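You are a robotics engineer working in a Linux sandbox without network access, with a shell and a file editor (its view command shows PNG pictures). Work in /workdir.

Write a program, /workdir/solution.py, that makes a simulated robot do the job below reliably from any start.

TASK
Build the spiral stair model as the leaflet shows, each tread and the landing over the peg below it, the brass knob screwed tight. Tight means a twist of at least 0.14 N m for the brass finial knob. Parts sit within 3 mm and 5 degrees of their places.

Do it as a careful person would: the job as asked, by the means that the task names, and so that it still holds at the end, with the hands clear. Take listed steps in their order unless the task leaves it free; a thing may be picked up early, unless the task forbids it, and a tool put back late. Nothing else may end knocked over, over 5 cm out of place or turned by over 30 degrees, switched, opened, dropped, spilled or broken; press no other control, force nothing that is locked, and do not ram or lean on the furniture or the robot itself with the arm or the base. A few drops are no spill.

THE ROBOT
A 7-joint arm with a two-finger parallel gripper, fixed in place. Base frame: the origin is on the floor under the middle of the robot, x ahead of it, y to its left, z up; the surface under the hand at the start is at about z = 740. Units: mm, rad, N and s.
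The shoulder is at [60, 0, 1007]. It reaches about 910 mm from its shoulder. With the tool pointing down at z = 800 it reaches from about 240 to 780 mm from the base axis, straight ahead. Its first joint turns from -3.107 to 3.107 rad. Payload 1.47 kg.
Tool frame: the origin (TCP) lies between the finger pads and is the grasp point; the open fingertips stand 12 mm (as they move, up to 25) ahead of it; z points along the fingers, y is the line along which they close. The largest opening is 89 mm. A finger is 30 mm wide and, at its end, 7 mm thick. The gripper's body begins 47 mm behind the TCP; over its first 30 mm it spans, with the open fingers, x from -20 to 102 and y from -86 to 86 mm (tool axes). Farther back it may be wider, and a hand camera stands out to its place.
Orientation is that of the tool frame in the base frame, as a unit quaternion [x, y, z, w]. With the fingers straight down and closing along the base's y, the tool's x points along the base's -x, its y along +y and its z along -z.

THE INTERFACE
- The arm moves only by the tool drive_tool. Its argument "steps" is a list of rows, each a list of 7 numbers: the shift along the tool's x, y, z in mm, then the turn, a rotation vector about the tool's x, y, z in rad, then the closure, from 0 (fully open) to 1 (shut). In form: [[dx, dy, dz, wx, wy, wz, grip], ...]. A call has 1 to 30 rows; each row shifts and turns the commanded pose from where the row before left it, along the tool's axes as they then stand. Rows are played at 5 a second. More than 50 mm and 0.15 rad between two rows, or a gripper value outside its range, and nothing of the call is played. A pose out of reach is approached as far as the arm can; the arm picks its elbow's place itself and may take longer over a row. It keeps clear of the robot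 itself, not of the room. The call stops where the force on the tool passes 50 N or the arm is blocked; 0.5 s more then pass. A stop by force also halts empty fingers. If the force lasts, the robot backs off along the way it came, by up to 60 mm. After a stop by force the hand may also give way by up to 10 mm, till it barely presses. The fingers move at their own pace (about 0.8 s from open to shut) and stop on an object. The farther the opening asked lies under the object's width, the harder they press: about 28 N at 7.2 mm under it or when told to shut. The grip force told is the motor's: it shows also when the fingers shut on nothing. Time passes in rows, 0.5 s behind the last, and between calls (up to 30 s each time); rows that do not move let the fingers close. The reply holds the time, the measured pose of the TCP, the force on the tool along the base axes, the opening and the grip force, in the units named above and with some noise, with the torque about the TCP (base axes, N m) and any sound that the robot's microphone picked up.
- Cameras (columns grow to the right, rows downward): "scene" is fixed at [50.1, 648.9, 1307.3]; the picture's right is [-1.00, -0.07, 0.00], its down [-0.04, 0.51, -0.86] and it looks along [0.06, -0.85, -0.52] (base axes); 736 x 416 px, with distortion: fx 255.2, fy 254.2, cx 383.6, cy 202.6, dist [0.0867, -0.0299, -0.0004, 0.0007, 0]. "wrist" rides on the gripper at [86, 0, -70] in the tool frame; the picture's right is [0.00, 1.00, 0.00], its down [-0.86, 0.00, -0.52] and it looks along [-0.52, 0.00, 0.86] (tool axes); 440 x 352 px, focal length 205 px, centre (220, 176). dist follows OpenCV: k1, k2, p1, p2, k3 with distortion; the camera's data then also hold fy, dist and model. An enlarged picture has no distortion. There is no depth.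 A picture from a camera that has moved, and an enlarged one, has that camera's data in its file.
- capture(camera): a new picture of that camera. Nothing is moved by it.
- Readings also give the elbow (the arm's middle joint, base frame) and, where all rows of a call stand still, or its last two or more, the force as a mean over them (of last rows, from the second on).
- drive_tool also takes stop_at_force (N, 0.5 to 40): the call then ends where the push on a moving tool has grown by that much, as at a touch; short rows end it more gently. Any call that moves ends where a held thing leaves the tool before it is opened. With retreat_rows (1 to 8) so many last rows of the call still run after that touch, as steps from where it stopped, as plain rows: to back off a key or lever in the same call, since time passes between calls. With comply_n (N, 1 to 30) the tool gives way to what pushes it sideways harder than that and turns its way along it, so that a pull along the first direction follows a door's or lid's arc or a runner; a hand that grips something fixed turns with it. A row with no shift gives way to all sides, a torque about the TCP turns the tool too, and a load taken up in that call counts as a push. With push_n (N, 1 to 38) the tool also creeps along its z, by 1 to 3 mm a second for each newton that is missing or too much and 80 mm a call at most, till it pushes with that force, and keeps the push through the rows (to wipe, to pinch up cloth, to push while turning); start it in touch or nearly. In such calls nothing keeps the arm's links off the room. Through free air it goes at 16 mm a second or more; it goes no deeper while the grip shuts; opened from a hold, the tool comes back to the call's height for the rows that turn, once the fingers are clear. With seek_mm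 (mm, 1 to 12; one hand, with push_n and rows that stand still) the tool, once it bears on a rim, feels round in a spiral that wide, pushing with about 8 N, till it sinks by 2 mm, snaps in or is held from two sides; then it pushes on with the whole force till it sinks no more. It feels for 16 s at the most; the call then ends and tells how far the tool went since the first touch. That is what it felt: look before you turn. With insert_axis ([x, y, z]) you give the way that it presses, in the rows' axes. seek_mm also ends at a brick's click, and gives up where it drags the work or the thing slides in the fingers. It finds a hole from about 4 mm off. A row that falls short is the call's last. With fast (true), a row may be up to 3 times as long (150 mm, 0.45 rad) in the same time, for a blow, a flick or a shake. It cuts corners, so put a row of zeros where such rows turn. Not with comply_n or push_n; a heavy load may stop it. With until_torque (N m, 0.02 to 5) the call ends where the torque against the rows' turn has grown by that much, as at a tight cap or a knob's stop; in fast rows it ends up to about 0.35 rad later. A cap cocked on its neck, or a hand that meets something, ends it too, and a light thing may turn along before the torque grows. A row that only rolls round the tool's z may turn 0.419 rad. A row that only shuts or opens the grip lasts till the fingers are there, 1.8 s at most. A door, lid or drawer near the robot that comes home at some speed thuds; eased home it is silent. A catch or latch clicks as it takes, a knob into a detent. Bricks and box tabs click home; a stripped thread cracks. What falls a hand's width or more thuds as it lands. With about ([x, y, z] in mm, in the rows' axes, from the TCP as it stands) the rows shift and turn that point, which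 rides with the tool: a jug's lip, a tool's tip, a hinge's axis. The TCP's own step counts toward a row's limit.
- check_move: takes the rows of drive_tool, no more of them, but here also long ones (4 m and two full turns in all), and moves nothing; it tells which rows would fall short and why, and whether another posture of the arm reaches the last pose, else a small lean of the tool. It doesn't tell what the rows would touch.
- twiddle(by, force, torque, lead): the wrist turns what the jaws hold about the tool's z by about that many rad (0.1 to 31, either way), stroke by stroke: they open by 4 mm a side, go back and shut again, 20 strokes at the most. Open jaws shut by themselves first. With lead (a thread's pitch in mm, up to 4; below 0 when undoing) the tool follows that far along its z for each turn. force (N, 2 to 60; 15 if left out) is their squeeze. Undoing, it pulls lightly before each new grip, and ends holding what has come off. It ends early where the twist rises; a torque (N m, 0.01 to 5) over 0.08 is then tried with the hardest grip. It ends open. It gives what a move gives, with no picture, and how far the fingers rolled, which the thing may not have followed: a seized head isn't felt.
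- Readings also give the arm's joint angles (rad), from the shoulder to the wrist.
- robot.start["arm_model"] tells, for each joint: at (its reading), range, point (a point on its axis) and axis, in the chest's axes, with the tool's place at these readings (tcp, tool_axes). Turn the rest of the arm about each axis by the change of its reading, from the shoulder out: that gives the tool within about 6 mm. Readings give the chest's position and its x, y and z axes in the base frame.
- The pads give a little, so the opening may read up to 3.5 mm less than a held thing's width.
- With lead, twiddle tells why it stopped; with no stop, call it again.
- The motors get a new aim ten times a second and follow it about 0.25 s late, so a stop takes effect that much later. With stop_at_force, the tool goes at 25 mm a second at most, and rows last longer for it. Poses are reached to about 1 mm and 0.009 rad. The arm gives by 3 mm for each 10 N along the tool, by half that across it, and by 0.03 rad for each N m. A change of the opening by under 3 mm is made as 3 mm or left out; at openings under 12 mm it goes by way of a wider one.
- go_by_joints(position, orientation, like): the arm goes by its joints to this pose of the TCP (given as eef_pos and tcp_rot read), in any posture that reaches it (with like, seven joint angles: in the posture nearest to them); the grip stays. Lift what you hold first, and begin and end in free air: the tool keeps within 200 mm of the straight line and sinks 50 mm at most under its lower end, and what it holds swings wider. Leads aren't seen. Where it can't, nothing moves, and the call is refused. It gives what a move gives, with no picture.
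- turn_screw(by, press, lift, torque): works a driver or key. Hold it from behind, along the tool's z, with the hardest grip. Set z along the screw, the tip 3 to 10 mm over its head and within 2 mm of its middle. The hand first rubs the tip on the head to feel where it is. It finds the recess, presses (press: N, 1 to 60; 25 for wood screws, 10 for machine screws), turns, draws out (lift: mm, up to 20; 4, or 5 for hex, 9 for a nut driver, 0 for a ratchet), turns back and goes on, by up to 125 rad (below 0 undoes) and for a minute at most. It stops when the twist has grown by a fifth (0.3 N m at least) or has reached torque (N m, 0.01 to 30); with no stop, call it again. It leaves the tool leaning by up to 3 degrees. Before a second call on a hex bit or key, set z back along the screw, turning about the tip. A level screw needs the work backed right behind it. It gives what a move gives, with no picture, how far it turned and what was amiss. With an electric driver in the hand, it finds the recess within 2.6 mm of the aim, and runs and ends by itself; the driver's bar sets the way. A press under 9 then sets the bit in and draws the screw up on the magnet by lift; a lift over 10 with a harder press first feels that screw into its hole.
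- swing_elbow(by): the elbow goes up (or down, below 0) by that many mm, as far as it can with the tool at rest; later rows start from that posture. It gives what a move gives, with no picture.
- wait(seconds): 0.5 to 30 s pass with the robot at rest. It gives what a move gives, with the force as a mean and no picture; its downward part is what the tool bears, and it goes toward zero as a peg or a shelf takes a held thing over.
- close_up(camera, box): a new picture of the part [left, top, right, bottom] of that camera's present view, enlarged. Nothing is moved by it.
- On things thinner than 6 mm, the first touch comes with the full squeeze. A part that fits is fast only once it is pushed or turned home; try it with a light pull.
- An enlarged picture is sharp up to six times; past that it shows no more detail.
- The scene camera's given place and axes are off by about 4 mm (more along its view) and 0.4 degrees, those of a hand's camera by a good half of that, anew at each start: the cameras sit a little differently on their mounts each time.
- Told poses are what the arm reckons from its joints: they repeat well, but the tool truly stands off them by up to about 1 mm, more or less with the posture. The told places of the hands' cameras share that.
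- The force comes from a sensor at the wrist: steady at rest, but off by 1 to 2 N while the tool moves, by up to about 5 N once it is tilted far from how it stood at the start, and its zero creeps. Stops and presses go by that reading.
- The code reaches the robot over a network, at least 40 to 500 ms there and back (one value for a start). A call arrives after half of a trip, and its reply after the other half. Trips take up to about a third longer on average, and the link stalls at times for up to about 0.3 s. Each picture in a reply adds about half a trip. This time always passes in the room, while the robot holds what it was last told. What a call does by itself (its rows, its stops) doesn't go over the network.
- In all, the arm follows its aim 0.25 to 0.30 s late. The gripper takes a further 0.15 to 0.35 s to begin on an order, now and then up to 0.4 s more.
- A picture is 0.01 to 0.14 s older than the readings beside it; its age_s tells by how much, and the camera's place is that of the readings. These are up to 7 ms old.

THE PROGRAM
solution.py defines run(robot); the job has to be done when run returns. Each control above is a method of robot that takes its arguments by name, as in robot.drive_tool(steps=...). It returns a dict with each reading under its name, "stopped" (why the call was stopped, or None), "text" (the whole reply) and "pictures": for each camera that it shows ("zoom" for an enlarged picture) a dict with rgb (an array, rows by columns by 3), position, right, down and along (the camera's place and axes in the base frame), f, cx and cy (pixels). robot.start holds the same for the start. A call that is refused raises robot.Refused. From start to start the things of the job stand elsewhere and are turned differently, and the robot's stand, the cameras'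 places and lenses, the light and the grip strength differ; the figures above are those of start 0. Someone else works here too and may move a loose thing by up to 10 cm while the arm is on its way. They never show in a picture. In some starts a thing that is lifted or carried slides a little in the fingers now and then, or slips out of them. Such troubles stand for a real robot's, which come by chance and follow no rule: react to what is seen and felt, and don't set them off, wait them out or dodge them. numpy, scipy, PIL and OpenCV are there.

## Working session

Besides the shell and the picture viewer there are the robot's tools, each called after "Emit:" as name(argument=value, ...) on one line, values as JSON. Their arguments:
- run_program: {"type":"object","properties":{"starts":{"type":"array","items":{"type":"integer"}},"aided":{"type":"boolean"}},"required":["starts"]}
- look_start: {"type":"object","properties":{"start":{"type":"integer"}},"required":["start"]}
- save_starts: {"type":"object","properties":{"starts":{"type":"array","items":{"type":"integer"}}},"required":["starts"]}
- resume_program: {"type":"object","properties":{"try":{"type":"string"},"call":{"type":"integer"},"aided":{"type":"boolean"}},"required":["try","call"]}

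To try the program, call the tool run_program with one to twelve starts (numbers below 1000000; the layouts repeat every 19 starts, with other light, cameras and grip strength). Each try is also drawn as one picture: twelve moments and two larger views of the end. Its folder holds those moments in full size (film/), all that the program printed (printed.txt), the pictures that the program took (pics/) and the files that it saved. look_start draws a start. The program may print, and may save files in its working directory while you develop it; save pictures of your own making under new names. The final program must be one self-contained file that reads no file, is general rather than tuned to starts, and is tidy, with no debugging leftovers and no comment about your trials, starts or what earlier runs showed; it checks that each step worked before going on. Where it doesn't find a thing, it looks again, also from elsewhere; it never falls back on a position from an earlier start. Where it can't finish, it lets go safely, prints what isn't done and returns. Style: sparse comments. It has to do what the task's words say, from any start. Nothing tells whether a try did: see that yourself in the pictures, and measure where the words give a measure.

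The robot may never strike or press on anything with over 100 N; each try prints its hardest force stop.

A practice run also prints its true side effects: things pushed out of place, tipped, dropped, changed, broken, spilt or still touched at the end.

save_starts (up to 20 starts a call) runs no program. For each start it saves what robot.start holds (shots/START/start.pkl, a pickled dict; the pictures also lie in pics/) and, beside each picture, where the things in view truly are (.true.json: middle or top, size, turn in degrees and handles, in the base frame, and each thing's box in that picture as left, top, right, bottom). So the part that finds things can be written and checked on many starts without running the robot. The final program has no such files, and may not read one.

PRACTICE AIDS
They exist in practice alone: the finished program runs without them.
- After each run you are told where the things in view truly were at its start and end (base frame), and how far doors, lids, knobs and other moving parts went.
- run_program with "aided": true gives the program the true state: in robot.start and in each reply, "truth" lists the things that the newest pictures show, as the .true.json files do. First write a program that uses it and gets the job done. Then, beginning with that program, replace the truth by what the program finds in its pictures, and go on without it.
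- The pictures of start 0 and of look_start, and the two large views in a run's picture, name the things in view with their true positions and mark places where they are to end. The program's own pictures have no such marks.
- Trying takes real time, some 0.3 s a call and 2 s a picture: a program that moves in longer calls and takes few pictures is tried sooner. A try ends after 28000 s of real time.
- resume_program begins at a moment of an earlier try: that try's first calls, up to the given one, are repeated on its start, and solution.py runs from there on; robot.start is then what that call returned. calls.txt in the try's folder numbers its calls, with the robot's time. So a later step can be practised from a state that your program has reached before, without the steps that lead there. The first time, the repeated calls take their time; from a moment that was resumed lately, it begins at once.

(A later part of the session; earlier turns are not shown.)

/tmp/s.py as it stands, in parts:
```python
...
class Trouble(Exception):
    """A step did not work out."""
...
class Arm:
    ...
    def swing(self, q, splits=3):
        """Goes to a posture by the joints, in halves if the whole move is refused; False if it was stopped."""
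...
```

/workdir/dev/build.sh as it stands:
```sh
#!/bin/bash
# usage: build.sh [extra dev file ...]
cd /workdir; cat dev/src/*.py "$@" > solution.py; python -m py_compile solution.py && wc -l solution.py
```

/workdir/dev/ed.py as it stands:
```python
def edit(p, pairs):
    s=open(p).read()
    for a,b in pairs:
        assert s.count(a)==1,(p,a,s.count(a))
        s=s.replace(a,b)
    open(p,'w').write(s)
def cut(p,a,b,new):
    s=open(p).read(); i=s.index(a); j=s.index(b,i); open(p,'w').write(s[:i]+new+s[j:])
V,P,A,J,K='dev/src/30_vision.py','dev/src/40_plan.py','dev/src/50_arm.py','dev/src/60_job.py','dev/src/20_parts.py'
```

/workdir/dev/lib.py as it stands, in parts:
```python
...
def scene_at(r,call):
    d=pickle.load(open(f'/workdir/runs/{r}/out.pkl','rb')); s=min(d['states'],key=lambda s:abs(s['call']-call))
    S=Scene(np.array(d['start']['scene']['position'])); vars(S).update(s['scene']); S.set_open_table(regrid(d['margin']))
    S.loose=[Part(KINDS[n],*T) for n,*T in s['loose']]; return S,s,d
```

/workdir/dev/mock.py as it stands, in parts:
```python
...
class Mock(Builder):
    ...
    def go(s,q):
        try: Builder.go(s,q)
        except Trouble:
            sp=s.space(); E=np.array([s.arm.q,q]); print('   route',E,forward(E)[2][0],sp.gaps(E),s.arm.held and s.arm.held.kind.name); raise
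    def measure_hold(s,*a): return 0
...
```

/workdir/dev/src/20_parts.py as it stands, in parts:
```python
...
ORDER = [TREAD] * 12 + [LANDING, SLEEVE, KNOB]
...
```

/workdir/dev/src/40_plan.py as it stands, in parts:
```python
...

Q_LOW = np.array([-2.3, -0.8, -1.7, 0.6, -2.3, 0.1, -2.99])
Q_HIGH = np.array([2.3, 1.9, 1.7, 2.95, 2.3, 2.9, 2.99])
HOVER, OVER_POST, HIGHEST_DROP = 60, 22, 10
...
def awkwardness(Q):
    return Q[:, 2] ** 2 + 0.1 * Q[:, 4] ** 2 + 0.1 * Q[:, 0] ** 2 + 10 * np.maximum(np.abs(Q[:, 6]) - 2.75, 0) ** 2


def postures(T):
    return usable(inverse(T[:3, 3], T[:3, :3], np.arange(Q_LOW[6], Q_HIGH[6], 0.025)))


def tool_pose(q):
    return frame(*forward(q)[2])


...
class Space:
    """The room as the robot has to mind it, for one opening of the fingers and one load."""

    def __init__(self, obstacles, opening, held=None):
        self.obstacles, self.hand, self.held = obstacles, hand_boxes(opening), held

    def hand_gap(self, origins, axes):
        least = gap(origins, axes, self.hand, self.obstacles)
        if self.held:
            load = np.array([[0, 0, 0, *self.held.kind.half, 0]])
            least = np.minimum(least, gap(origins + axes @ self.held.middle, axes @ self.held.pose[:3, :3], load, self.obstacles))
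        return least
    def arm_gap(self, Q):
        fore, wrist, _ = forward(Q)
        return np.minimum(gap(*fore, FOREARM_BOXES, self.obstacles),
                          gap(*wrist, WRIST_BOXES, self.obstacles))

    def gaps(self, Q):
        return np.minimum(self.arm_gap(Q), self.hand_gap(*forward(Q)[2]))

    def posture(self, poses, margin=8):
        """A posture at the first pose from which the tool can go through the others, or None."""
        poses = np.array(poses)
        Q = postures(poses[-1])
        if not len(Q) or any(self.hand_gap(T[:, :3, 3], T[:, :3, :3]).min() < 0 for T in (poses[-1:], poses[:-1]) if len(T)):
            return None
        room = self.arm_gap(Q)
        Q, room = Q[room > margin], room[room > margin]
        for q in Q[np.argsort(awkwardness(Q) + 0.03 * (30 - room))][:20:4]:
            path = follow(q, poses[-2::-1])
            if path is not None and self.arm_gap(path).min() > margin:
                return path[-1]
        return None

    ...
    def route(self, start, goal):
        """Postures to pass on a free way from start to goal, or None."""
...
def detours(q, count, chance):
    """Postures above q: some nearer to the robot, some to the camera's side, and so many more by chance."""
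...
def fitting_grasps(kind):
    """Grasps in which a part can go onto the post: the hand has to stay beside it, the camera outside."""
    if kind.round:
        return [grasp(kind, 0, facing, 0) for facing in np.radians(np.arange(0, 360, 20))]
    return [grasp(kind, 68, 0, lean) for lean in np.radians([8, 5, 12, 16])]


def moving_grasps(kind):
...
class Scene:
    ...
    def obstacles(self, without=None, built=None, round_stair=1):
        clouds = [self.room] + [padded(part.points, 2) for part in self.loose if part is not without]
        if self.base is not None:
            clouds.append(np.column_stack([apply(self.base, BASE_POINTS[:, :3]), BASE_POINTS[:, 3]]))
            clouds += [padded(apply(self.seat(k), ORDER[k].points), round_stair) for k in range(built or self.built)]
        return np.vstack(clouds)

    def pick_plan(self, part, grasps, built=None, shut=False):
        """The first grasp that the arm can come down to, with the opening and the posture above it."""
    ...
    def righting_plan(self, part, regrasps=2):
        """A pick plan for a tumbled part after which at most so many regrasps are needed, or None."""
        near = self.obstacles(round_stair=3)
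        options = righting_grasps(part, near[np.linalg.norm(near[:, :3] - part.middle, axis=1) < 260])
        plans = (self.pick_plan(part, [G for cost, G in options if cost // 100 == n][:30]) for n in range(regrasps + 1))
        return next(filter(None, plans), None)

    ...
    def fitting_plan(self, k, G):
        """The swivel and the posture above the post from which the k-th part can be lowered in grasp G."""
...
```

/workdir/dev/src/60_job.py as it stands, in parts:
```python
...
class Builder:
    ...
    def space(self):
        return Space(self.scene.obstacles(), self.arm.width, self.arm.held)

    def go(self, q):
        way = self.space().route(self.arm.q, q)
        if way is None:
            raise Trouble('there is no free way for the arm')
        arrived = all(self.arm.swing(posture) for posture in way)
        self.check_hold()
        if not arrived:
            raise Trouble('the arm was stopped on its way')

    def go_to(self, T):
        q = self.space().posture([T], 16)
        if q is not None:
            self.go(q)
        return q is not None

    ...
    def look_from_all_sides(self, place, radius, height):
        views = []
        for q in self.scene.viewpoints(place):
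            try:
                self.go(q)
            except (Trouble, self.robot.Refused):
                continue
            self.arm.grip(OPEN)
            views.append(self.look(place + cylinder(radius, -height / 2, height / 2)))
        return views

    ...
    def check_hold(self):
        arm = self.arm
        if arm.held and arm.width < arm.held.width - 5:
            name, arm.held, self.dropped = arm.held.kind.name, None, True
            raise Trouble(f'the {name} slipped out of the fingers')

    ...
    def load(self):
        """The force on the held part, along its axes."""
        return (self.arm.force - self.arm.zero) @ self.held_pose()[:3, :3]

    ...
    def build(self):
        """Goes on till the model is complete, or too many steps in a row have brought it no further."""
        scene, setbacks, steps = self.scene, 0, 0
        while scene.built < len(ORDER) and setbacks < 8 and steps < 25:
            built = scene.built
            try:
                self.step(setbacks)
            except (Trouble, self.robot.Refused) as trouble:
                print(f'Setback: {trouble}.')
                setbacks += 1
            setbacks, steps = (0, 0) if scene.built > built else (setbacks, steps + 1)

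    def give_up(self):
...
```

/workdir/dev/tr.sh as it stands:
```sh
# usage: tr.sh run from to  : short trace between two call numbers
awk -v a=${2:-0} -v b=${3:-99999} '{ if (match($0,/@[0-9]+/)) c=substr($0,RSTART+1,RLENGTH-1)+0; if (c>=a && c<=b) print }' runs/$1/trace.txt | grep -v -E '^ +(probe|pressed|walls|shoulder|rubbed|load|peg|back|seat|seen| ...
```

Emit:
run_program(starts=[0,2,3,4], aided=true)

```text
start 0: the program crashed; ended at 906 s after 488 calls; force stops 0; side effects: none; picture: runs/034_start0/film.png
truly, at the start (base frame, mm): stair tread middle [539.0, 191.0, 751.0], turned 22.0 degrees; stair tread middle [518.0, -79.0, 751.0], turned 118.0 degrees; stair tread middle [711.0, 226.0, 751.0], turned -124.0 degrees; stair tread middle [454.0, -202.0, 751.0], turned 92.0 degrees; stair tread middle [449.0, 443.0, 751.0], turned -29.0 degrees; stair tread middle [471.0, 39.0, 751.0], turned 125.0 degrees; stair tread middle [470.0, 317.0, 751.0], turned 56.0 degrees; stair tread middle [738.0, -82.0, 751.0], turned 2.0 degrees; stair tread middle [580.0, 413.0, 751.0], turned -14.0 degrees; stair tread middle [715.0, -315.0, 751.0], turned -70.0 degrees; stair tread middle [580.0, 318.0, 751.0], turned 151.0 degrees; stair tread middle [627.0, -180.0, 751.0], turned 31.0 degrees; stair landing middle [547.0, -407.0, 747.0], turned 24.0 degrees; newel sleeve middle [740.0, 63.0, 754.0], turned -36.0 degrees; brass finial knob middle [687.0, 88.0, 750.0], turned 20.0 degrees
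truly, at the end (base frame, mm): stair tread middle [632.0, 69.0, 765.0], turned 36.0 degrees; stair tread middle [609.0, 83.0, 794.0], turned 82.0 degrees; stair tread middle [596.0, 82.0, 809.0], turned 106.0 degrees; stair tread middle [572.0, 51.0, 854.0], turned 177.0 degrees; stair tread middle [449.0, 443.0, 751.0], turned -29.0 degrees; stair tread middle [622.0, 78.0, 780.0], turned 59.0 degrees; stair tread middle [575.0, 65.0, 839.0], turned 154.0 degrees; stair tread middle [539.0, -289.0, 751.0], turned 11.0 degrees; stair tread middle [580.0, 413.0, 751.0], turned -14.0 degrees; stair tread middle [434.0, -388.0, 751.0], turned -70.0 degrees; stair tread middle [584.0, 76.0, 824.0], turned 130.0 degrees; stair tread middle [678.0, -125.0, 748.0], turned -106.0 degrees; stair landing middle [547.0, -407.0, 747.0], turned 24.0 degrees; newel sleeve middle [740.0, 63.0, 754.0], turned -36.0 degrees; brass finial knob middle [625.0, 236.0, 750.0], turned 20.0 degrees
built 7 k0@36 the knob slipped out of the fingers; k0@101 the tread slipped out of the fingers; DROP; k0@115 the tread slipped out of the fingers; DROP; k4@297 the tread slipped out of the fingers; DROP; k5@391 the tread slipped out of the fingers; k5@399 the tread slipped out of the fingers; k7@487 'NoneType' object has no attribute 'pose'
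7 yaw 0.0 -1.0 -2.0 -2.0 -2.0 -2.0 -3.0 maxpos 2.1
Traceback (most recent call last):
  File "solution.py", line 1953, in _measure_hold
    return _mh(self, *args)
  File "solution.py", line 1511, in measure_hold
    self.check_hold()
    ~~~~~~~~~~~~~~~^^
  File "solution.py", line 1500, in check_hold
    raise Trouble(f'the {name} slipped out of the fingers')
<run_path>.Trouble: the tread slipped out of the fingers

During handling of the above exception, another exception occurred:

Traceback (most recent call last):
  File "solution.py", line 2031, in run
    _run(robot)
    ~~~~^^^^^^^
  File "solution.py", line 1897, in run
    builder.build()
    ~~~~~~~~~~~~~^^
  File "solution.py", line 1880, in build
    self.step(setbacks)
    ~~~~~~~~~^^^^^^^^^^
  File "solution.py", line 2002, in _step
    return _st(self, *a)
  File "solution.py", line 1872, in step
    self.fit_next(setbacks)
    ~~~~~~~~~~~~~^^^^^^^^^^
  File "solution.py", line 1855, in fit_next
    self.fit_on(k)
    ~~~~~~~~~~~^^^
  File "solution.py", line 1924, in g
    r = f(self, *a, **k)
  File "solution.py", line 1777, in fit_on
    kind, swivel = ORDER[k], self.carry_to_post(k)
                             ~~~~~~~~~~~~~~~~~~^^^
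  File "solution.py", line 2050, in _carry
    return _ctp(self, k)
  File "solution.py", line 1585, in carry_to_post
    self.measure_hold()
    ~~~~~~~~~~~~~~~~~^^
  File "solution.py", line 1955, in _measure_hold
    b = self.arm.held; D = inv(a.pose) @ b.pose
                                         ^^^^^^
AttributeError: 'NoneType' object has no attribute 'pose'

start 2: the program crashed; ended at 490 s after 279 calls; force stops 0; side effects: none; picture: runs/034_start2/film.png
truly, at the start (base frame, mm): stair tread middle [408.0, 82.0, 751.0], turned -11.0 degrees; stair tread middle [384.0, -38.0, 751.0], turned -89.0 degrees; stair tread middle [363.0, 402.0, 751.0], turned -147.0 degrees; stair tread middle [521.0, -184.0, 751.0], turned 47.0 degrees; stair tread middle [537.0, 325.0, 751.0], turned -75.0 degrees; stair tread middle [555.0, -48.0, 751.0], turned 119.0 degrees; stair tread middle [722.0, 126.0, 751.0], turned -42.0 degrees; stair tread middle [616.0, -286.0, 751.0], turned -137.0 degrees; stair tread middle [688.0, 305.0, 751.0], turned -167.0 degrees; stair tread middle [467.0, 174.0, 751.0], turned 26.0 degrees; stair tread middle [584.0, 485.0, 751.0], turned -59.0 degrees; stair tread middle [741.0, -191.0, 751.0], turned 136.0 degrees; stair landing middle [742.0, -14.0, 747.0], turned 64.0 degrees; newel sleeve middle [789.0, 198.0, 754.0], turned -88.0 degrees; brass finial knob middle [348.0, 307.0, 750.0], turned 3.0 degrees
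truly, at the end (base frame, mm): stair tread middle [408.0, 82.0, 751.0], turned -11.0 degrees; stair tread middle [384.0, -38.0, 751.0], turned -89.0 degrees; stair tread middle [363.0, 402.0, 751.0], turned -147.0 degrees; stair tread middle [521.0, -184.0, 751.0], turned 47.0 degrees; stair tread middle [484.0, 451.0, 751.0], turned -46.0 degrees; stair tread middle [609.0, 183.0, 794.0], turned 83.0 degrees; stair tread middle [662.0, -59.0, 751.0], turned -5.0 degrees; stair tread middle [616.0, -286.0, 751.0], turned -137.0 degrees; stair tread middle [622.0, 178.0, 780.0], turned 59.0 degrees; stair tread middle [632.0, 168.0, 765.0], turned 35.0 degrees; stair tread middle [584.0, 487.0, 751.0], turned -58.0 degrees; stair tread middle [741.0, -191.0, 751.0], turned 136.0 degrees; stair landing middle [742.0, -14.0, 747.0], turned 64.0 degrees; newel sleeve middle [603.0, 330.0, 754.0], turned -88.0 degrees; brass finial knob middle [348.0, 307.0, 750.0], turned 3.0 degrees
built 3 k0@51 the tread slipped out of the fingers; DROP; k1@131 the tread slipped out of the fingers; k3@277 'NoneType' object has no attribute 'pose'
3 yaw -1.1 -1.1 -1.1 maxpos 2.3
Traceback (most recent call last):
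  File "solution.py", line 1953, in _measure_hold
    return _mh(self, *args)
  File "solution.py", line 1511, in measure_hold
    self.check_hold()
    ~~~~~~~~~~~~~~~^^
  File "solution.py", line 1500, in check_hold
    raise Trouble(f'the {name} slipped out of the fingers')
<run_path>.Trouble: the tread slipped out of the fingers

During handling of the above exception, another exception occurred:

Traceback (most recent call last):
  File "solution.py", line 2031, in run
    _run(robot)
    ~~~~^^^^^^^
  File "solution.py", line 1897, in run
    builder.build()
    ~~~~~~~~~~~~~^^
  File "solution.py", line 1880, in build
    self.step(setbacks)
    ~~~~~~~~~^^^^^^^^^^
  File "solution.py", line 2002, in _step
    return _st(self, *a)
  File "solution.py", line 1872, in step
    self.fit_next(setbacks)
    ~~~~~~~~~~~~~^^^^^^^^^^
  File "solution.py", line 1855, in fit_next
    self.fit_on(k)
    ~~~~~~~~~~~^^^
  File "solution.py", line 1924, in g
    r = f(self, *a, **k)
  File "solution.py", line 1777, in fit_on
    kind, swivel = ORDER[k], self.carry_to_post(k)
                             ~~~~~~~~~~~~~~~~~~^^^
  File "solution.py", line 2050, in _carry
    return _ctp(self, k)
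  File "solution.py", line 1585, in carry_to_post
    self.measure_hold()
    ~~~~~~~~~~~~~~~~~^^
  File "solution.py", line 1955, in _measure_hold
    b = self.arm.held; D = inv(a.pose) @ b.pose
                                         ^^^^^^
AttributeError: 'NoneType' object has no attribute 'pose'

start 3: the program ran to its end; ended at 1028 s after 574 calls; force stops 0; side effects: none; picture: runs/034_start3/film.png
truly, at the start (base frame, mm): stair tread middle [413.0, 273.0, 751.0], turned 8.0 degrees; stair tread middle [384.0, 63.0, 751.0], turned 73.0 degrees; stair tread middle [432.0, 389.0, 751.0], turned -107.0 degrees; stair tread middle [570.0, -62.0, 751.0], turned -120.0 degrees; stair tread middle [684.0, 336.0, 751.0], turned -134.0 degrees; stair tread middle [520.0, 194.0, 751.0], turned -115.0 degrees; stair tread middle [565.0, 568.0, 751.0], turned 47.0 degrees; stair tread middle [787.0, 54.0, 751.0], turned -112.0 degrees; stair tread middle [580.0, 441.0, 751.0], turned 115.0 degrees; stair tread middle [536.0, 80.0, 751.0], turned -62.0 degrees; stair tread middle [695.0, 225.0, 751.0], turned -67.0 degrees; stair tread middle [730.0, -265.0, 751.0], turned 174.0 degrees; stair landing middle [763.0, -64.0, 747.0], turned -118.0 degrees; newel sleeve middle [683.0, 453.0, 754.0], turned 54.0 degrees; brass finial knob middle [686.0, 98.0, 750.0], turned 80.0 degrees
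truly, at the end (base frame, mm): stair tread middle [574.0, 137.0, 869.0], turned -157.0 degrees; stair tread middle [572.0, 150.0, 854.0], turned -179.0 degrees; stair tread middle [432.0, 389.0, 751.0], turned -107.0 degrees; stair tread middle [575.0, 163.0, 839.0], turned 157.0 degrees; stair tread middle [595.0, 181.0, 809.0], turned 108.0 degrees; stair tread middle [622.0, 178.0, 780.0], turned 59.0 degrees; stair tread middle [411.0, 522.0, 751.0], turned 47.0 degrees; stair tread middle [583.0, 175.0, 824.0], turned 132.0 degrees; stair tread middle [407.0, 210.0, 787.0], turned 43.0 degrees; stair tread middle [632.0, 169.0, 765.0], turned 35.0 degrees; stair tread middle [609.0, 182.0, 795.0], turned 83.0 degrees; stair tread middle [730.0, -265.0, 751.0], turned 174.0 degrees; stair landing middle [763.0, -64.0, 747.0], turned -118.0 degrees; newel sleeve middle [507.0, 451.0, 754.0], turned 54.0 degrees; brass finial knob middle [686.0, 98.0, 750.0], turned 80.0 degrees
built 8 DROP; k6@337 the tread slipped out of the fingers; DROP; k7@459 the tread slipped out of the fingers; DROP; k8@525 the tread slipped out of the fingers; k8@566 there is no free way for the arm; k8@567 there is no free way for the arm; k8@568 there is no free way for the arm; k8@569 there is no free way for the arm; k8@570 there is no free way for the arm; k8@571 there is no free way for the arm; k8@572 there is no free way for the arm
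8 yaw -1.3 -1.3 -1.3 -0.3 -0.3 0.7 0.7 -1.3 maxpos 1.8

start 4: the program ran to its end; ended at 1693 s after 983 calls; force stops 0; side effects: none; picture: runs/034_start4/film.png
truly, at the start (base frame, mm): stair tread middle [423.0, 624.0, 751.0], turned 27.0 degrees; stair tread middle [756.0, -27.0, 751.0], turned -150.0 degrees; stair tread middle [383.0, 456.0, 751.0], turned 14.0 degrees; stair tread middle [741.0, -122.0, 751.0], turned 24.0 degrees; stair tread middle [512.0, 426.0, 751.0], turned 12.0 degrees; stair tread middle [487.0, 120.0, 751.0], turned 16.0 degrees; stair tread middle [436.0, 195.0, 751.0], turned -19.0 degrees; stair tread middle [554.0, -100.0, 751.0], turned -88.0 degrees; stair tread middle [441.0, 293.0, 751.0], turned 151.0 degrees; stair tread middle [586.0, 3.0, 751.0], turned 147.0 degrees; stair tread middle [683.0, 324.0, 751.0], turned 128.0 degrees; stair tread middle [423.0, 18.0, 751.0], turned 58.0 degrees; stair landing middle [794.0, 165.0, 747.0], turned -61.0 degrees; newel sleeve middle [709.0, 211.0, 754.0], turned -109.0 degrees; brass finial knob middle [693.0, 446.0, 750.0], turned -143.0 degrees
truly, at the end (base frame, mm): stair tread middle [622.0, 171.0, 929.0], turned -60.0 degrees; stair tread middle [572.0, 199.0, 854.0], turned -180.0 degrees; stair tread middle [595.0, 168.0, 899.0], turned -107.0 degrees; stair tread middle [609.0, 167.0, 914.0], turned -83.0 degrees; stair tread middle [575.0, 213.0, 839.0], turned 156.0 degrees; stair tread middle [575.0, 186.0, 869.0], turned -156.0 degrees; stair tread middle [622.0, 228.0, 780.0], turned 59.0 degrees; stair tread middle [583.0, 175.0, 884.0], turned -132.0 degrees; stair tread middle [609.0, 232.0, 795.0], turned 84.0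 degrees; stair tread middle [583.0, 224.0, 824.0], turned 133.0 degrees; stair tread middle [632.0, 219.0, 765.0], turned 35.0 degrees; stair tread middle [595.0, 231.0, 809.0], turned 109.0 degrees; stair landing middle [640.0, 191.0, 941.0], turned -36.0 degrees; newel sleeve middle [605.0, 200.0, 963.0], turned -54.0 degrees; brass finial knob middle [605.0, 200.0, 988.0], turned -54.0 degrees
built 15 DROP; k0@94 the tread slipped out of the fingers; k3@261 the tread slipped out of the fingers; DROP; k3@290 the tread slipped out of the fingers; k4@371 the tread slipped out of the fingers; DROP; k10@672 the tread slipped out of the fingers; DROP; k13@854 the sleeve slipped out of the fingers
14 yaw -0.7 0.3 1.3 1.3 0.3 0.3 0.3 0.3 1.3 1.3 0.3 0.3 0.0 maxpos 1.7
```

```bash
cd /workdir; python - <<'E'
import sys; sys.path.insert(0,'dev')
from ed import *
edit('dev/log.py',[("b = self.arm.held; D","b = self.arm.held or a; D")])
E
bash dev/tr.sh 034_start3 525 568 | cut -c1-170; cat > /tmp/a.py <<'E'
import sys;sys.path.insert(0,'/workdir/dev')
from lib import *
S,s,d=scene_at('034_start3',567)
T=s['arm']['aim']; print(T, s['arm']['opening'], s['held'])
for p in S.loose: print(p.kind.name,p.middle.round(),p.upright,p.sure)
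E
python /tmp/a.py
```

```text
> examine tread [614. 357. 748.] @527
  found n4 (array([612. , 356. , 749.1]), 161) true [([612.0, 354.0, 748.0], 161)]
> pick tread[611. 357.]/28/t161 (T[ 26.5   0.  -17.7],44,) @537
> park  @543
< park tread[410. 212.]/-152/t90?
> examine tread [410. 212. 787.] @553
  found n4 (array([407.8, 210.5, 787.7]), 90) true [([407.0, 210.0, 787.0], 90)]
> pick tread[411. 212.]/-134/t90 (T[24.6  0.  26.5],44,) @565
Setback: there is no free way for the arm.
> pick tread[411. 212.]/-134/t90 (T[24.6  0.  26.5],44,) @567
Setback: there is no free way for the arm.
> pick tread[411. 212.]/-134/t90 (T[24.6  0.  26.5],44,) @568
Setback: there is no free way for the arm.
[[  0.45  -0.87  -0.22 439.32]
 [ -0.78  -0.5    0.38 161.22]
 [ -0.43   0.    -0.9  946.71]
 [  0.     0.     0.     1.  ]] 44 None
tread [ 734. -265.  747.] True True
landing [766. -64. 748.] True True
tread [409. 524. 748.] True True
tread [430. 388. 748.] True True
sleeve [506. 451. 754.] True True
knob [688.  99. 750.] True True
tread [411. 212. 788.] False True
```

```bash
cd /workdir; cat >> /tmp/a.py <<'E'
Q=postures(T); q0=Q[np.argmin(awkwardness(Q))]
part=S.loose[-1]; G,op,q=S.righting_plan(part); sp=Space(S.obstacles(),44)
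print(q0,q,tool_pose(q),sp.gaps(np.array([q0,q])), sp.arm_gap(q[None]))
print(sp.gaps(np.linspace(q0,q,30)))
t=time.time(); print(sp.route(q0,q),time.time()-t)
N=np.array(list(detours(q,25,np.random.default_rng(0)))); print(len(N)); 
for n in N[:14]: print(n,tool_pose(n)[:3,3],sp.gaps(np.linspace(q,n,8)))
E
python /tmp/a.py | tail -32
```

```text
 [ -0.78  -0.5    0.38 161.22]
 [ -0.43   0.    -0.9  946.71]
 [  0.     0.     0.     1.  ]] 44 None
tread [ 734. -265.  747.] True True
landing [766. -64. 748.] True True
tread [409. 524. 748.] True True
tread [430. 388. 748.] True True
sleeve [506. 451. 754.] True True
knob [688.  99. 750.] True True
tread [411. 212. 788.] False True
[ 0.41 -0.07 -0.22  2.2   0.44  1.2   1.03] [-1.32  1.81  1.68  2.87 -2.05  1.5  -2.15] [[ -0.72  -0.48   0.5  394.17]
 [ -0.39   0.88   0.27 203.13]
 [ -0.57  -0.    -0.82 856.09]
 [  0.     0.     0.     1.  ]] [30.    9.59] [30.]
[  30.     30.     30.     30.     30.     16.94   -5.68  -32.79  -54.83  -72.8   -87.89  -97.11 -100.44  -98.21  -91.13  -98.04 -102.93 -104.93 -110.04 -112.9  -111.92
 -106.6   -96.59  -81.67  -61.75  -39.28  -16.39   12.67    9.2     9.59]
None 6.277267694473267
21
[ 0.78 -0.44 -0.42  2.88 -0.94  0.11 -2.39] [394.17 203.13 906.09] [   9.59  -33.84 -108.91 -131.97 -123.56  -82.58    3.07   30.  ]
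[ 0.63 -0.66 -0.1   2.83 -0.23  0.36 -2.92] [394.17 203.13 980.  ] [   9.59  -30.5   -94.23 -102.13  -85.64  -40.42   30.     30.  ]
[ 0.66 -0.76 -0.08  2.61 -0.16  0.68 -2.97] [ 394.17  203.13 1075.  ] [  9.59 -37.03 -97.97 -96.14 -56.37  16.52  30.    30.  ]
[-1.73  1.83  1.62  2.95 -2.04  1.32 -2.24] [412.51 129.47 867.52] [ 9.59  3.22  2.11  5.12 11.25 19.48 29.04 30.  ]
[ 0.94 -0.53 -0.31  2.73 -0.2   0.2  -2.89] [ 404.02  276.57 1007.71] [   9.59  -36.01 -104.27 -117.55 -104.71  -52.99    4.32   30.  ]
[-0.8  -0.72  0.57  2.48  1.08  1.1   1.73] [ 474.24   53.88 1059.6 ] [  9.59 -16.51 -55.04 -35.34 -21.69  30.    30.    30.  ]
[ 0.71 -0.35 -0.45  2.82 -0.96  0.11 -2.27] [426.93 167.59 893.77] [   9.59  -34.49 -111.47 -138.07 -133.08  -93.42   -8.05   30.  ]
[ 0.29 -0.57  0.61  2.3  -0.29  0.8  -1.74] [ 370.2   327.77 1116.6 ] [  9.59  -8.01 -61.03 -70.43 -34.04   0.67  30.    30.  ]
[ 0.06 -0.63  0.27  2.73  0.61  0.69 -2.79] [400.57 151.27 965.32] [  9.59 -22.23 -69.13 -62.31 -49.66 -25.13  30.    30.  ]
[ 1.28 -0.53 -0.48  2.83 -0.9   0.11 -1.77] [290.03 344.61 957.92] [   9.59  -38.23 -112.44 -138.   -122.1   -63.59   30.     30.  ]
[ 1.21 -0.24 -0.2   2.29 -0.5   0.88 -2.97] [357.47 348.6  995.52] [   9.59  -38.99 -114.44 -131.56 -100.96  -32.2    13.41   30.  ]
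[ 0.55 -0.4  -0.06  2.4  -0.59  0.6  -2.97] [ 499.87  190.35 1067.43] [   9.59  -30.61 -102.75 -123.93  -96.58  -20.16   20.41   30.  ]
[ 0.36 -0.67  0.43  2.51  0.11  0.79 -2.27] [ 350.27  278.17 1054.44] [  9.59 -18.1  -71.69 -76.33 -47.68  13.15  30.    30.  ]
[-0.52  1.59  1.67  2.31 -2.26  1.67 -2.22] [493.84 352.87 860.19] [ 9.59  5.55 10.71 26.87 17.2   7.68 11.67 30.  ]
```

```bash
cd /workdir; cat > dev/t_post.py <<'E'
import sys;sys.path.insert(0,'/workdir/dev')
from lib import *
from multiprocessing import Pool
R=sorted(glob.glob('/workdir/runs/02[79]_*/out.pkl')+glob.glob('/workdir/runs/030_*/out.pkl'))
def one(f):
    S,s,d=scene_at(f.split('/')[-2],45); S.built=0; Q=[];F=[]; miss=0
    for p in S.loose:
        pl=S.pick_plan(p,fitting_grasps(p.kind)) or S.pick_plan(p,moving_grasps(p.kind))
        if pl: Q.append(pl[2])
        else: miss+=1
    S.loose=[]; none=[]
    for k in range(15):
        S.built=k; pl=[S.fitting_plan(k,G) for G in fitting_grasps(ORDER[k])[:1 if k>12 else 4]]
        if not pl[0]: none.append((k,sum(map(bool,pl))))
        F+=[x[1] for x in pl if x][:1]
    Q,F=np.array(Q),np.array(F)
    return f"{f.split('/')[-2]} miss {miss} {none} pick q2 {Q[:,1].min():.2f} {Q[:,1].max():.2f} q3 {abs(Q[:,2]).max():.2f} fit q2 {F[:,1].min():.2f} {F[:,1].max():.2f} q3 {abs(F[:,2]).max():.2f} q5 {abs(F[:,4]).max():.2f}"
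with Pool(2) as P: print('\n'.join(P.map(one,R)))
E
timeout 550 python dev/t_post.py
```

```text
027_start19 miss 0 [] pick q2 -0.03 1.14 q3 0.56 fit q2 -0.11 0.76 q3 0.74 q5 0.53
027_start21 miss 0 [] pick q2 -0.19 1.13 q3 0.37 fit q2 -0.04 0.82 q3 0.90 q5 0.39
027_start22 miss 0 [] pick q2 -0.11 1.19 q3 1.10 fit q2 -0.05 0.82 q3 0.90 q5 0.39
027_start24 miss 1 [] pick q2 -0.10 1.20 q3 1.05 fit q2 -0.08 0.81 q3 0.57 q5 0.44
027_start28 miss 1 [] pick q2 -0.26 1.09 q3 0.22 fit q2 -0.09 0.80 q3 0.58 q5 0.44
027_start36 miss 0 [] pick q2 -0.20 1.25 q3 0.45 fit q2 -0.05 0.82 q3 0.89 q5 0.39
029_start20 miss 0 [] pick q2 -0.27 1.36 q3 1.29 fit q2 -0.20 0.76 q3 1.27 q5 0.48
029_start23 miss 0 [] pick q2 0.01 1.17 q3 1.08 fit q2 0.03 0.76 q3 1.40 q5 0.37
029_start25 miss 1 [] pick q2 -0.02 1.09 q3 0.92 fit q2 -0.19 0.76 q3 1.27 q5 0.48
029_start26 miss 0 [] pick q2 -0.15 1.15 q3 0.61 fit q2 -0.26 0.78 q3 1.30 q5 0.65
029_start27 miss 1 [] pick q2 0.08 1.19 q3 1.14 fit q2 -0.19 0.75 q3 1.26 q5 0.47
029_start29 miss 2 [] pick q2 -0.28 1.12 q3 0.53 fit q2 -0.09 0.81 q3 0.57 q5 0.44
030_start30 miss 0 [] pick q2 -0.31 1.19 q3 0.90 fit q2 -0.11 0.77 q3 0.75 q5 0.53
030_start31 miss 0 [] pick q2 -0.30 1.21 q3 1.30 fit q2 -0.08 0.81 q3 0.57 q5 0.44
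030_start32 miss 1 [] pick q2 -0.02 1.21 q3 0.58 fit q2 -0.19 0.76 q3 1.26 q5 0.47
030_start33 miss 1 [] pick q2 -0.57 1.13 q3 0.74 fit q2 -0.05 0.82 q3 0.88 q5 0.39
030_start34 miss 0 [] pick q2 -0.33 1.24 q3 0.45 fit q2 -0.04 0.82 q3 0.88 q5 0.39
030_start35 miss 0 [] pick q2 -0.25 1.17 q3 0.71 fit q2 -0.11 0.76 q3 0.75 q5 0.53
030_start37 miss 2 [] pick q2 -0.25 1.34 q3 1.40 fit q2 -0.11 0.76 q3 0.75 q5 0.53
```

```bash
cd /workdir; python - <<'E'
import sys; sys.path.insert(0,'dev')
from ed import *
edit(P,[("[-2.3, -0.8, -1.7,","[-2.3, -0.8, -1.5,"),("[2.3, 1.9, 1.7,","[2.3, 1.5, 1.5,"),
('''for one opening of the fingers and one load."""
''','''for one opening of the fingers and one load."""
    dead_ends = []  # postures that the arm could not get to
'''),
("            if path is not None and self.arm_gap(path).min() > margin:\n","            if path is not None and self.arm_gap(path).min() > margin and all(np.abs(path[-1] - end).max() > 0.3 for end in self.dead_ends):\n")])
cut(J,"    def go(self","    def go_to",'''    def go(self, q):
        way = self.space().route(self.arm.q, q)
        try:
            arrived = way is not None and all(self.arm.swing(posture) for posture in way)
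        except self.robot.Refused:
            arrived = False
        self.check_hold()
        if not arrived:
            Space.dead_ends.append(q)
            raise Trouble('the arm found no free way')

''')
edit(J,[("            except (Trouble, self.robot.Refused):\n","            except Trouble:\n"),
("            setbacks, steps = (0, 0) if scene.built > built else (setbacks, steps + 1)\n","            steps += 1\n            if scene.built > built:\n                setbacks, steps, Space.dead_ends = 0, 0, []\n"),
("setbacks < 8 and steps < 25","setbacks < 12 and steps < 35")])
E
bash dev/build.sh dev/log.py dev/inj.py; grep -E "peg|seen|back|fit_on" runs/034_start0/trace.txt | cut -c1-110 | tail -32
```

```text
2070 solution.py
    peg -0.2 0.0 1.07 False [-0.19  0.12  0.  ]
    back [0. 0. 0.]
    seen [-0.18 -0.25  0.66] [-3.22  1.57 -0.43] 0.95
> fit_on 2 @206 387s
    peg 1.3 0.5 1.18 False [-0.3  -0.03  0.  ]
    back [-0.24 -0.44  0.1 ]
    seen [-0.28  0.17  0.67] [-1.96  2.41  0.72] 0.95
> fit_on 3 @247 460s
    peg 1.9 0.7 1.2 False [-0.06  0.13  0.2 ]
    back [ 0.2   0.36 -0.2 ]
    seen [-0.12  0.37  0.71] [-0.75  2.13 -0.53] 0.94
> fit_on 4 @291 536s
  ! fit_on: Trouble('the tread slipped out of the fingers')
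Setback: the tread slipped out of the fingers.
> fit_on 4 @347 654s
    peg 0.2 0.5 1.25 False [-0.14 -0.01 -0.2 ]
    back [-0.27 -0.17 -0.1 ]
    seen [0.05 0.56 0.62] [-0.24  2.32 -0.1 ] 0.95
> fit_on 5 @386 722s
  ! fit_on: Trouble('the tread slipped out of the fingers')
Setback: the tread slipped out of the fingers.
Setback: the tread slipped out of the fingers.
> fit_on 5 @409 767s
    peg 0.2 0.6 2.07 False [-0.09  0.63  0.  ]
    back [0.36 0.4  0.1 ]
    seen [-0.11  0.03  1.04] [-0.34  2.97 -0.48] 0.95
> fit_on 6 @448 836s
    peg -0.2 0.7 2.23 False [-2.9  -0.05  0.79]
    back [-0.61  0.38  0.6 ]
    seen [-0.37  0.36  0.69] [1.38 2.63 0.19] 0.95
> fit_on 7 @485 902s
  ! fit_on: AttributeError("'NoneType' object has no attribute 'pose'")
```

Emit:
run_program(starts=[0,2,3,5], aided=true)

```text
start 0: the program ran to its end; ended at 1619 s after 846 calls; force stops 0; side effects: none; picture: runs/035_start0/film.png
truly, at the start (base frame, mm): stair tread middle [539.0, 191.0, 751.0], turned 22.0 degrees; stair tread middle [518.0, -79.0, 751.0], turned 118.0 degrees; stair tread middle [711.0, 226.0, 751.0], turned -124.0 degrees; stair tread middle [454.0, -202.0, 751.0], turned 92.0 degrees; stair tread middle [449.0, 443.0, 751.0], turned -29.0 degrees; stair tread middle [471.0, 39.0, 751.0], turned 125.0 degrees; stair tread middle [470.0, 317.0, 751.0], turned 56.0 degrees; stair tread middle [738.0, -82.0, 751.0], turned 2.0 degrees; stair tread middle [580.0, 413.0, 751.0], turned -14.0 degrees; stair tread middle [715.0, -315.0, 751.0], turned -70.0 degrees; stair tread middle [580.0, 318.0, 751.0], turned 151.0 degrees; stair tread middle [627.0, -180.0, 751.0], turned 31.0 degrees; stair landing middle [547.0, -407.0,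 747.0], turned 24.0 degrees; newel sleeve middle [740.0, 63.0, 754.0], turned -36.0 degrees; brass finial knob middle [687.0, 88.0, 750.0], turned 20.0 degrees
truly, at the end (base frame, mm): stair tread middle [622.0, 78.0, 780.0], turned 59.0 degrees; stair tread middle [632.0, 69.0, 765.0], turned 35.0 degrees; stair tread middle [609.0, 82.0, 795.0], turned 83.0 degrees; stair tread middle [575.0, 36.0, 869.0], turned -155.0 degrees; stair tread middle [609.0, 17.0, 914.0], turned -83.0 degrees; stair tread middle [575.0, 63.0, 839.0], turned 156.0 degrees; stair tread middle [572.0, 49.0, 854.0], turned -180.0 degrees; stair tread middle [583.0, 25.0, 884.0], turned -131.0 degrees; stair tread middle [595.0, 18.0, 899.0], turned -107.0 degrees; stair tread middle [622.0, 21.0, 929.0], turned -60.0 degrees; stair tread middle [583.0, 74.0, 824.0], turned 131.0 degrees; stair tread middle [595.0, 81.0, 809.0], turned 107.0 degrees; stair landing middle [639.0, 40.0, 941.0], turned -37.0 degrees; newel sleeve middle [605.0, 50.0, 963.0], turned 106.0 degrees; brass finial knob middle [605.0, 50.0, 988.0], turned 125.0 degrees
built 15 DROP; k0@79 the tread slipped out of the fingers; DROP; k1@177 the tread slipped out of the fingers; k4@371 the tread slipped out of the fingers; k6@456 the tread slipped out of the fingers; DROP; k6@480 the tread slipped out of the fingers; DROP; k12@728 the landing slipped out of the fingers
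15 yaw -1.0 -1.0 -1.0 -1.0 -1.0 0.0 0.0 1.0 1.0 1.0 1.0 0.0 -1.0 maxpos 1.4

start 2: the program ran to its end; ended at 1477 s after 820 calls; force stops 0; side effects: none; picture: runs/035_start2/film.png
truly, at the start (base frame, mm): stair tread middle [408.0, 82.0, 751.0], turned -11.0 degrees; stair tread middle [384.0, -38.0, 751.0], turned -89.0 degrees; stair tread middle [363.0, 402.0, 751.0], turned -147.0 degrees; stair tread middle [521.0, -184.0, 751.0], turned 47.0 degrees; stair tread middle [537.0, 325.0, 751.0], turned -75.0 degrees; stair tread middle [555.0, -48.0, 751.0], turned 119.0 degrees; stair tread middle [722.0, 126.0, 751.0], turned -42.0 degrees; stair tread middle [616.0, -286.0, 751.0], turned -137.0 degrees; stair tread middle [688.0, 305.0, 751.0], turned -167.0 degrees; stair tread middle [467.0, 174.0, 751.0], turned 26.0 degrees; stair tread middle [584.0, 485.0, 751.0], turned -59.0 degrees; stair tread middle [741.0, -191.0, 751.0], turned 136.0 degrees; stair landing middle [742.0, -14.0, 747.0], turned 64.0 degrees; newel sleeve middle [789.0, 198.0, 754.0], turned -88.0 degrees; brass finial knob middle [348.0, 307.0, 750.0], turned 3.0 degrees
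truly, at the end (base frame, mm): stair tread middle [583.0, 175.0, 824.0], turned 132.0 degrees; stair tread middle [575.0, 164.0, 839.0], turned 155.0 degrees; stair tread middle [582.0, 126.0, 884.0], turned -134.0 degrees; stair tread middle [574.0, 138.0, 869.0], turned -158.0 degrees; stair tread middle [609.0, 183.0, 794.0], turned 82.0 degrees; stair tread middle [595.0, 181.0, 809.0], turned 109.0 degrees; stair tread middle [732.0, 112.0, 748.0], turned -71.0 degrees; stair tread middle [607.0, 116.0, 915.0], turned -87.0 degrees; stair tread middle [622.0, 178.0, 780.0], turned 59.0 degrees; stair tread middle [632.0, 168.0, 765.0], turned 35.0 degrees; stair tread middle [572.0, 152.0, 854.0], turned 178.0 degrees; stair tread middle [593.0, 119.0, 899.0], turned -110.0 degrees; stair landing middle [742.0, -14.0, 747.0], turned 64.0 degrees; newel sleeve middle [651.0, -31.0, 754.0], turned -75.0 degrees; brass finial knob middle [348.0, 307.0, 750.0], turned 3.0 degrees
built 11 k0@36 the fingers did not close on the sleeve; k0@50 the way down to the sleeve is not free; k0@75 the tread slipped out of the fingers; DROP; k1@126 the tread slipped out of the fingers; DROP; k6@571 the tread slipped out of the fingers; k8@669 the tread slipped out of the fingers; DROP; k9@731 the tread slipped out of the fingers; k11@807 no tread can be reached; k11@808 no tread can be reached; k11@809 no tread can be reached; k11@810 no tread can be reached; k11@811 no tread can be reached; k11@812 no tread can be reached; k11@813 no tread can be reached; k11@814 no tread can be reached; k
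11 yaw -1.1 -1.1 -2.1 0.9 -0.1 -1.1 -2.1 -2.1 -2.1 -2.1 -3.1 maxpos 2.3

start 3: the program ran to its end; ended at 1392 s after 834 calls; force stops 0; side effects: none; picture: runs/035_start3/film.png
truly, at the start (base frame, mm): stair tread middle [413.0, 273.0, 751.0], turned 8.0 degrees; stair tread middle [384.0, 63.0, 751.0], turned 73.0 degrees; stair tread middle [432.0, 389.0, 751.0], turned -107.0 degrees; stair tread middle [570.0, -62.0, 751.0], turned -120.0 degrees; stair tread middle [684.0, 336.0, 751.0], turned -134.0 degrees; stair tread middle [520.0, 194.0, 751.0], turned -115.0 degrees; stair tread middle [565.0, 568.0, 751.0], turned 47.0 degrees; stair tread middle [787.0, 54.0, 751.0], turned -112.0 degrees; stair tread middle [580.0, 441.0, 751.0], turned 115.0 degrees; stair tread middle [536.0, 80.0, 751.0], turned -62.0 degrees; stair tread middle [695.0, 225.0, 751.0], turned -67.0 degrees; stair tread middle [730.0, -265.0, 751.0], turned 174.0 degrees; stair landing middle [763.0, -64.0, 747.0], turned -118.0 degrees; newel sleeve middle [683.0, 453.0, 754.0], turned 54.0 degrees; brass finial knob middle [686.0, 98.0, 750.0], turned 80.0 degrees
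truly, at the end (base frame, mm): stair tread middle [583.0, 174.0, 824.0], turned 132.0 degrees; stair tread middle [572.0, 149.0, 854.0], turned 180.0 degrees; stair tread middle [583.0, 125.0, 884.0], turned -132.0 degrees; stair tread middle [595.0, 181.0, 809.0], turned 108.0 degrees; stair tread middle [622.0, 178.0, 780.0], turned 59.0 degrees; stair tread middle [575.0, 163.0, 839.0], turned 155.0 degrees; stair tread middle [609.0, 117.0, 914.0], turned -84.0 degrees; stair tread middle [609.0, 183.0, 795.0], turned 83.0 degrees; stair tread middle [575.0, 136.0, 869.0], turned -156.0 degrees; stair tread middle [595.0, 118.0, 899.0], turned -108.0 degrees; stair tread middle [632.0, 169.0, 765.0], turned 35.0 degrees; stair tread middle [622.0, 121.0, 929.0], turned -60.0 degrees; stair landing middle [639.0, 141.0, 941.0], turned -36.0 degrees; newel sleeve middle [605.0, 149.0, 964.0], turned -175.0 degrees; brass finial knob middle [605.0, 150.0, 988.0], turned -176.0 degrees
built 15 k0@64 the fingers did not close on the sleeve; DROP; k0@114 the tread slipped out of the fingers; DROP; k1@205 the tread slipped out of the fingers; DROP; k11@665 the tread slipped out of the fingers; DROP; k13@760 the sleeve slipped out of the fingers
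15 yaw -1.3 -1.3 -1.3 -0.3 -0.3 -1.3 -0.3 -0.3 -0.3 -0.3 -0.3 -0.3 -0.3 maxpos 2.2

start 5: the program ran to its end; ended at 1619 s after 901 calls; force stops 0; side effects: none; picture: runs/035_start5/film.png
truly, at the start (base frame, mm): stair tread middle [621.0, 360.0, 751.0], turned -8.0 degrees; stair tread middle [553.0, -219.0, 751.0], turned -48.0 degrees; stair tread middle [384.0, 114.0, 751.0], turned 9.0 degrees; stair tread middle [413.0, -7.0, 751.0], turned 82.0 degrees; stair tread middle [758.0, 338.0, 751.0], turned 114.0 degrees; stair tread middle [517.0, -299.0, 751.0], turned 178.0 degrees; stair tread middle [504.0, 435.0, 751.0], turned -2.0 degrees; stair tread middle [740.0, -172.0, 751.0], turned 144.0 degrees; stair tread middle [401.0, 361.0, 751.0], turned -24.0 degrees; stair tread middle [728.0, 156.0, 751.0], turned -103.0 degrees; stair tread middle [636.0, 203.0, 751.0], turned -50.0 degrees; stair tread middle [740.0, -19.0, 751.0], turned 59.0 degrees; stair landing middle [578.0, -83.0, 747.0], turned -108.0 degrees; newel sleeve middle [739.0, 469.0, 754.0], turned 1.0 degrees; brass finial knob middle [474.0, 116.0, 750.0], turned 74.0 degrees
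truly, at the end (base frame, mm): stair tread middle [572.0, 99.0, 854.0], turned -179.0 degrees; stair tread middle [584.0, 75.0, 884.0], turned -130.0 degrees; stair tread middle [583.0, 124.0, 824.0], turned 132.0 degrees; stair tread middle [575.0, 113.0, 839.0], turned 157.0 degrees; stair tread middle [622.0, 128.0, 780.0], turned 59.0 degrees; stair tread middle [622.0, 72.0, 929.0], turned -59.0 degrees; stair tread middle [610.0, 67.0, 914.0], turned -82.0 degrees; stair tread middle [575.0, 85.0, 869.0], turned -154.0 degrees; stair tread middle [596.0, 68.0, 899.0], turned -106.0 degrees; stair tread middle [632.0, 119.0, 765.0], turned 35.0 degrees; stair tread middle [595.0, 131.0, 810.0], turned 107.0 degrees; stair tread middle [609.0, 133.0, 795.0], turned 83.0 degrees; stair landing middle [640.0, 91.0, 941.0], turned -35.0 degrees; newel sleeve middle [605.0, 100.0, 963.0], turned 73.0 degrees; brass finial knob middle [605.0, 100.0, 988.0], turned 33.0 degrees
built 15 DROP; k2@160 the tread slipped out of the fingers; k3@208 the tread slipped out of the fingers; k4@287 the tread slipped out of the fingers; DROP; k8@476 the tread slipped out of the fingers; DROP; k11@622 the tread slipped out of the fingers; k11@641 the tread slipped out of the fingers; DROP; k14@814 the knob slipped out of the fingers
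15 yaw -1.1 -1.1 -1.1 -1.1 -0.1 0.9 0.9 1.9 1.9 1.9 1.9 0.9 0.9 maxpos 2.1
```

```bash
cd /workdir; bash dev/tr.sh 035_start2 28 76;  bash dev/tr.sh 035_start3 55 80; bash dev/tr.sh 035_start2 126 420 | grep -v -E "fit_on|< survey"; bash dev/tr.sh 035_start2 731 808
```

```text
> pick sleeve[786. 200.]/0 (T[-1.4 -1.1 36.2],36,) @29
Setback: the fingers did not close on the sleeve.
> examine sleeve [789. 199. 754.] @37
  found n4 (array([841.4, 232.4, 753.5]), 180) true [([843.0, 230.0, 754.0], 0)]
> pick sleeve[841. 232.]/0 (T[-10.1  -3.7  37.3],36,) @47
Setback: the way down to the sleeve is not free.
> pick sleeve[843. 229.]/0 (T[-11.6  -9.8  36.1],36,) @51
> park  @57
< park sleeve[650. -28.]/0
> pick tread[466. 174.]/27 (T[68.9  0.  29.2],44,) @67
  # drive_tool @75: stopped in row 3: the held thing left the tool;  F=[0.2, 0.0, -0.5] w=0.0 z=829.2 
> pick sleeve[684. 455.]/0 (T[-1.7 -0.6 36.2],36,) @57
Setback: the fingers did not close on the sleeve.
> examine sleeve [683. 454. 754.] @65
  found n4 (array([636.6, 476.6, 754.9]), 180) true [([637.0, 475.0, 754.0], 0)]
> pick sleeve[637. 477.]/0 (T[-1.8  0.  36.2],36,) @75
> examine tread [840. 297. 752.] @128
  found n4 (array([838. , 301.7, 747.5]), 161) true [([839.0, 301.0, 748.0], 161)]
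> drag tread[839. 302.]/-78/t161 @138
> examine tread [828. 276. 752.] @152
  found n4 (array([825.8, 276.8, 748. ]), 160) true [([827.0, 276.0, 748.0], 161)]
> drag tread[827. 277.]/-75/t160 @162
> examine tread [829. 269. 752.] @175
  found n4 (array([825.6, 270.2, 747.7]), 160) true [([827.0, 269.0, 748.0], 161)]
> drag tread[827. 271.]/-73/t160 @185
> examine tread [826. 262. 752.] @198
  found n4 (array([822.7, 262.9, 747.7]), 160) true [([824.0, 262.0, 748.0], 161)]
> drag tread[824. 263.]/-73/t160 @208
> examine tread [828. 257. 752.] @221
  found n4 (array([824.3, 257.3, 747.7]), 160) true [([826.0, 256.0, 748.0], 161)]
> drag tread[825. 258.]/-72/t160 @231
> examine tread [819. 240. 752.] @245
  found n4 (array([816.9, 238. , 747.5]), 160) true [([819.0, 237.0, 748.0], 161)]
> drag tread[818. 238.]/-72/t160 @255
> examine tread [818. 241. 752.] @268
  found n4 (array([815.2, 242.5, 747.7]), 160) true [([817.0, 241.0, 748.0], 161)]
> drag tread[816. 243.]/-74/t160 @278
> examine tread [820. 249. 752.] @292
  found n4 (array([818.1, 245.1, 747.6]), 160) true [([820.0, 244.0, 748.0], 161)]
> drag tread[819. 245.]/-76/t160 @302
> examine tread [744. 115. 751.] @315
  found n4 (array([751.5, 113.9, 748.3]), 159) true [([752.0, 112.0, 748.0], 161)]
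> drag tread[753. 114.]/-70/t159 @327
> examine tread [732. 114. 752.] @339
  found n4 (array([730.4, 114.1, 748.7]), 159) true [([732.0, 112.0, 748.0], 161)]
> drag tread[732. 114.]/-70/t159 @352
< drag False
> pick tread[685. 309.]/-167 (T[68.9  0.  29.2],44,) @352
> drag tread[732. 114.]/-70/t159 @389
< drag False
> pick tread[535. 326.]/-75 (T[68.9  0.  29.2],44,) @389
  hold change [ 1.16 -0.1  -8.39] rot [-0.1  -5.95  0.05] w=28.1
  hold change [ 0.35 -0.08 -3.79] rot [ 0.05 -2.66  0.08] w=28.1
> drag tread[732. 114.]/-70/t159 @733
< drag False
> pick tread[ 720. -184.]/110 (T[68.9  0.  29.2],44,) @733
> fit_on 9 @739
> drag tread[732. 114.]/-70/t159 @769
< drag False
> pick tread[ 616. -285.]/-137 (T[68.9  0.  29.2],44,) @769
> fit_on 10 @775
> drag tread[732. 114.]/-70/t159 @807
< drag False
Setback: no tread can be reached.
> drag tread[732. 114.]/-70/t159 @808
< drag False
Setback: no tread can be reached.
```

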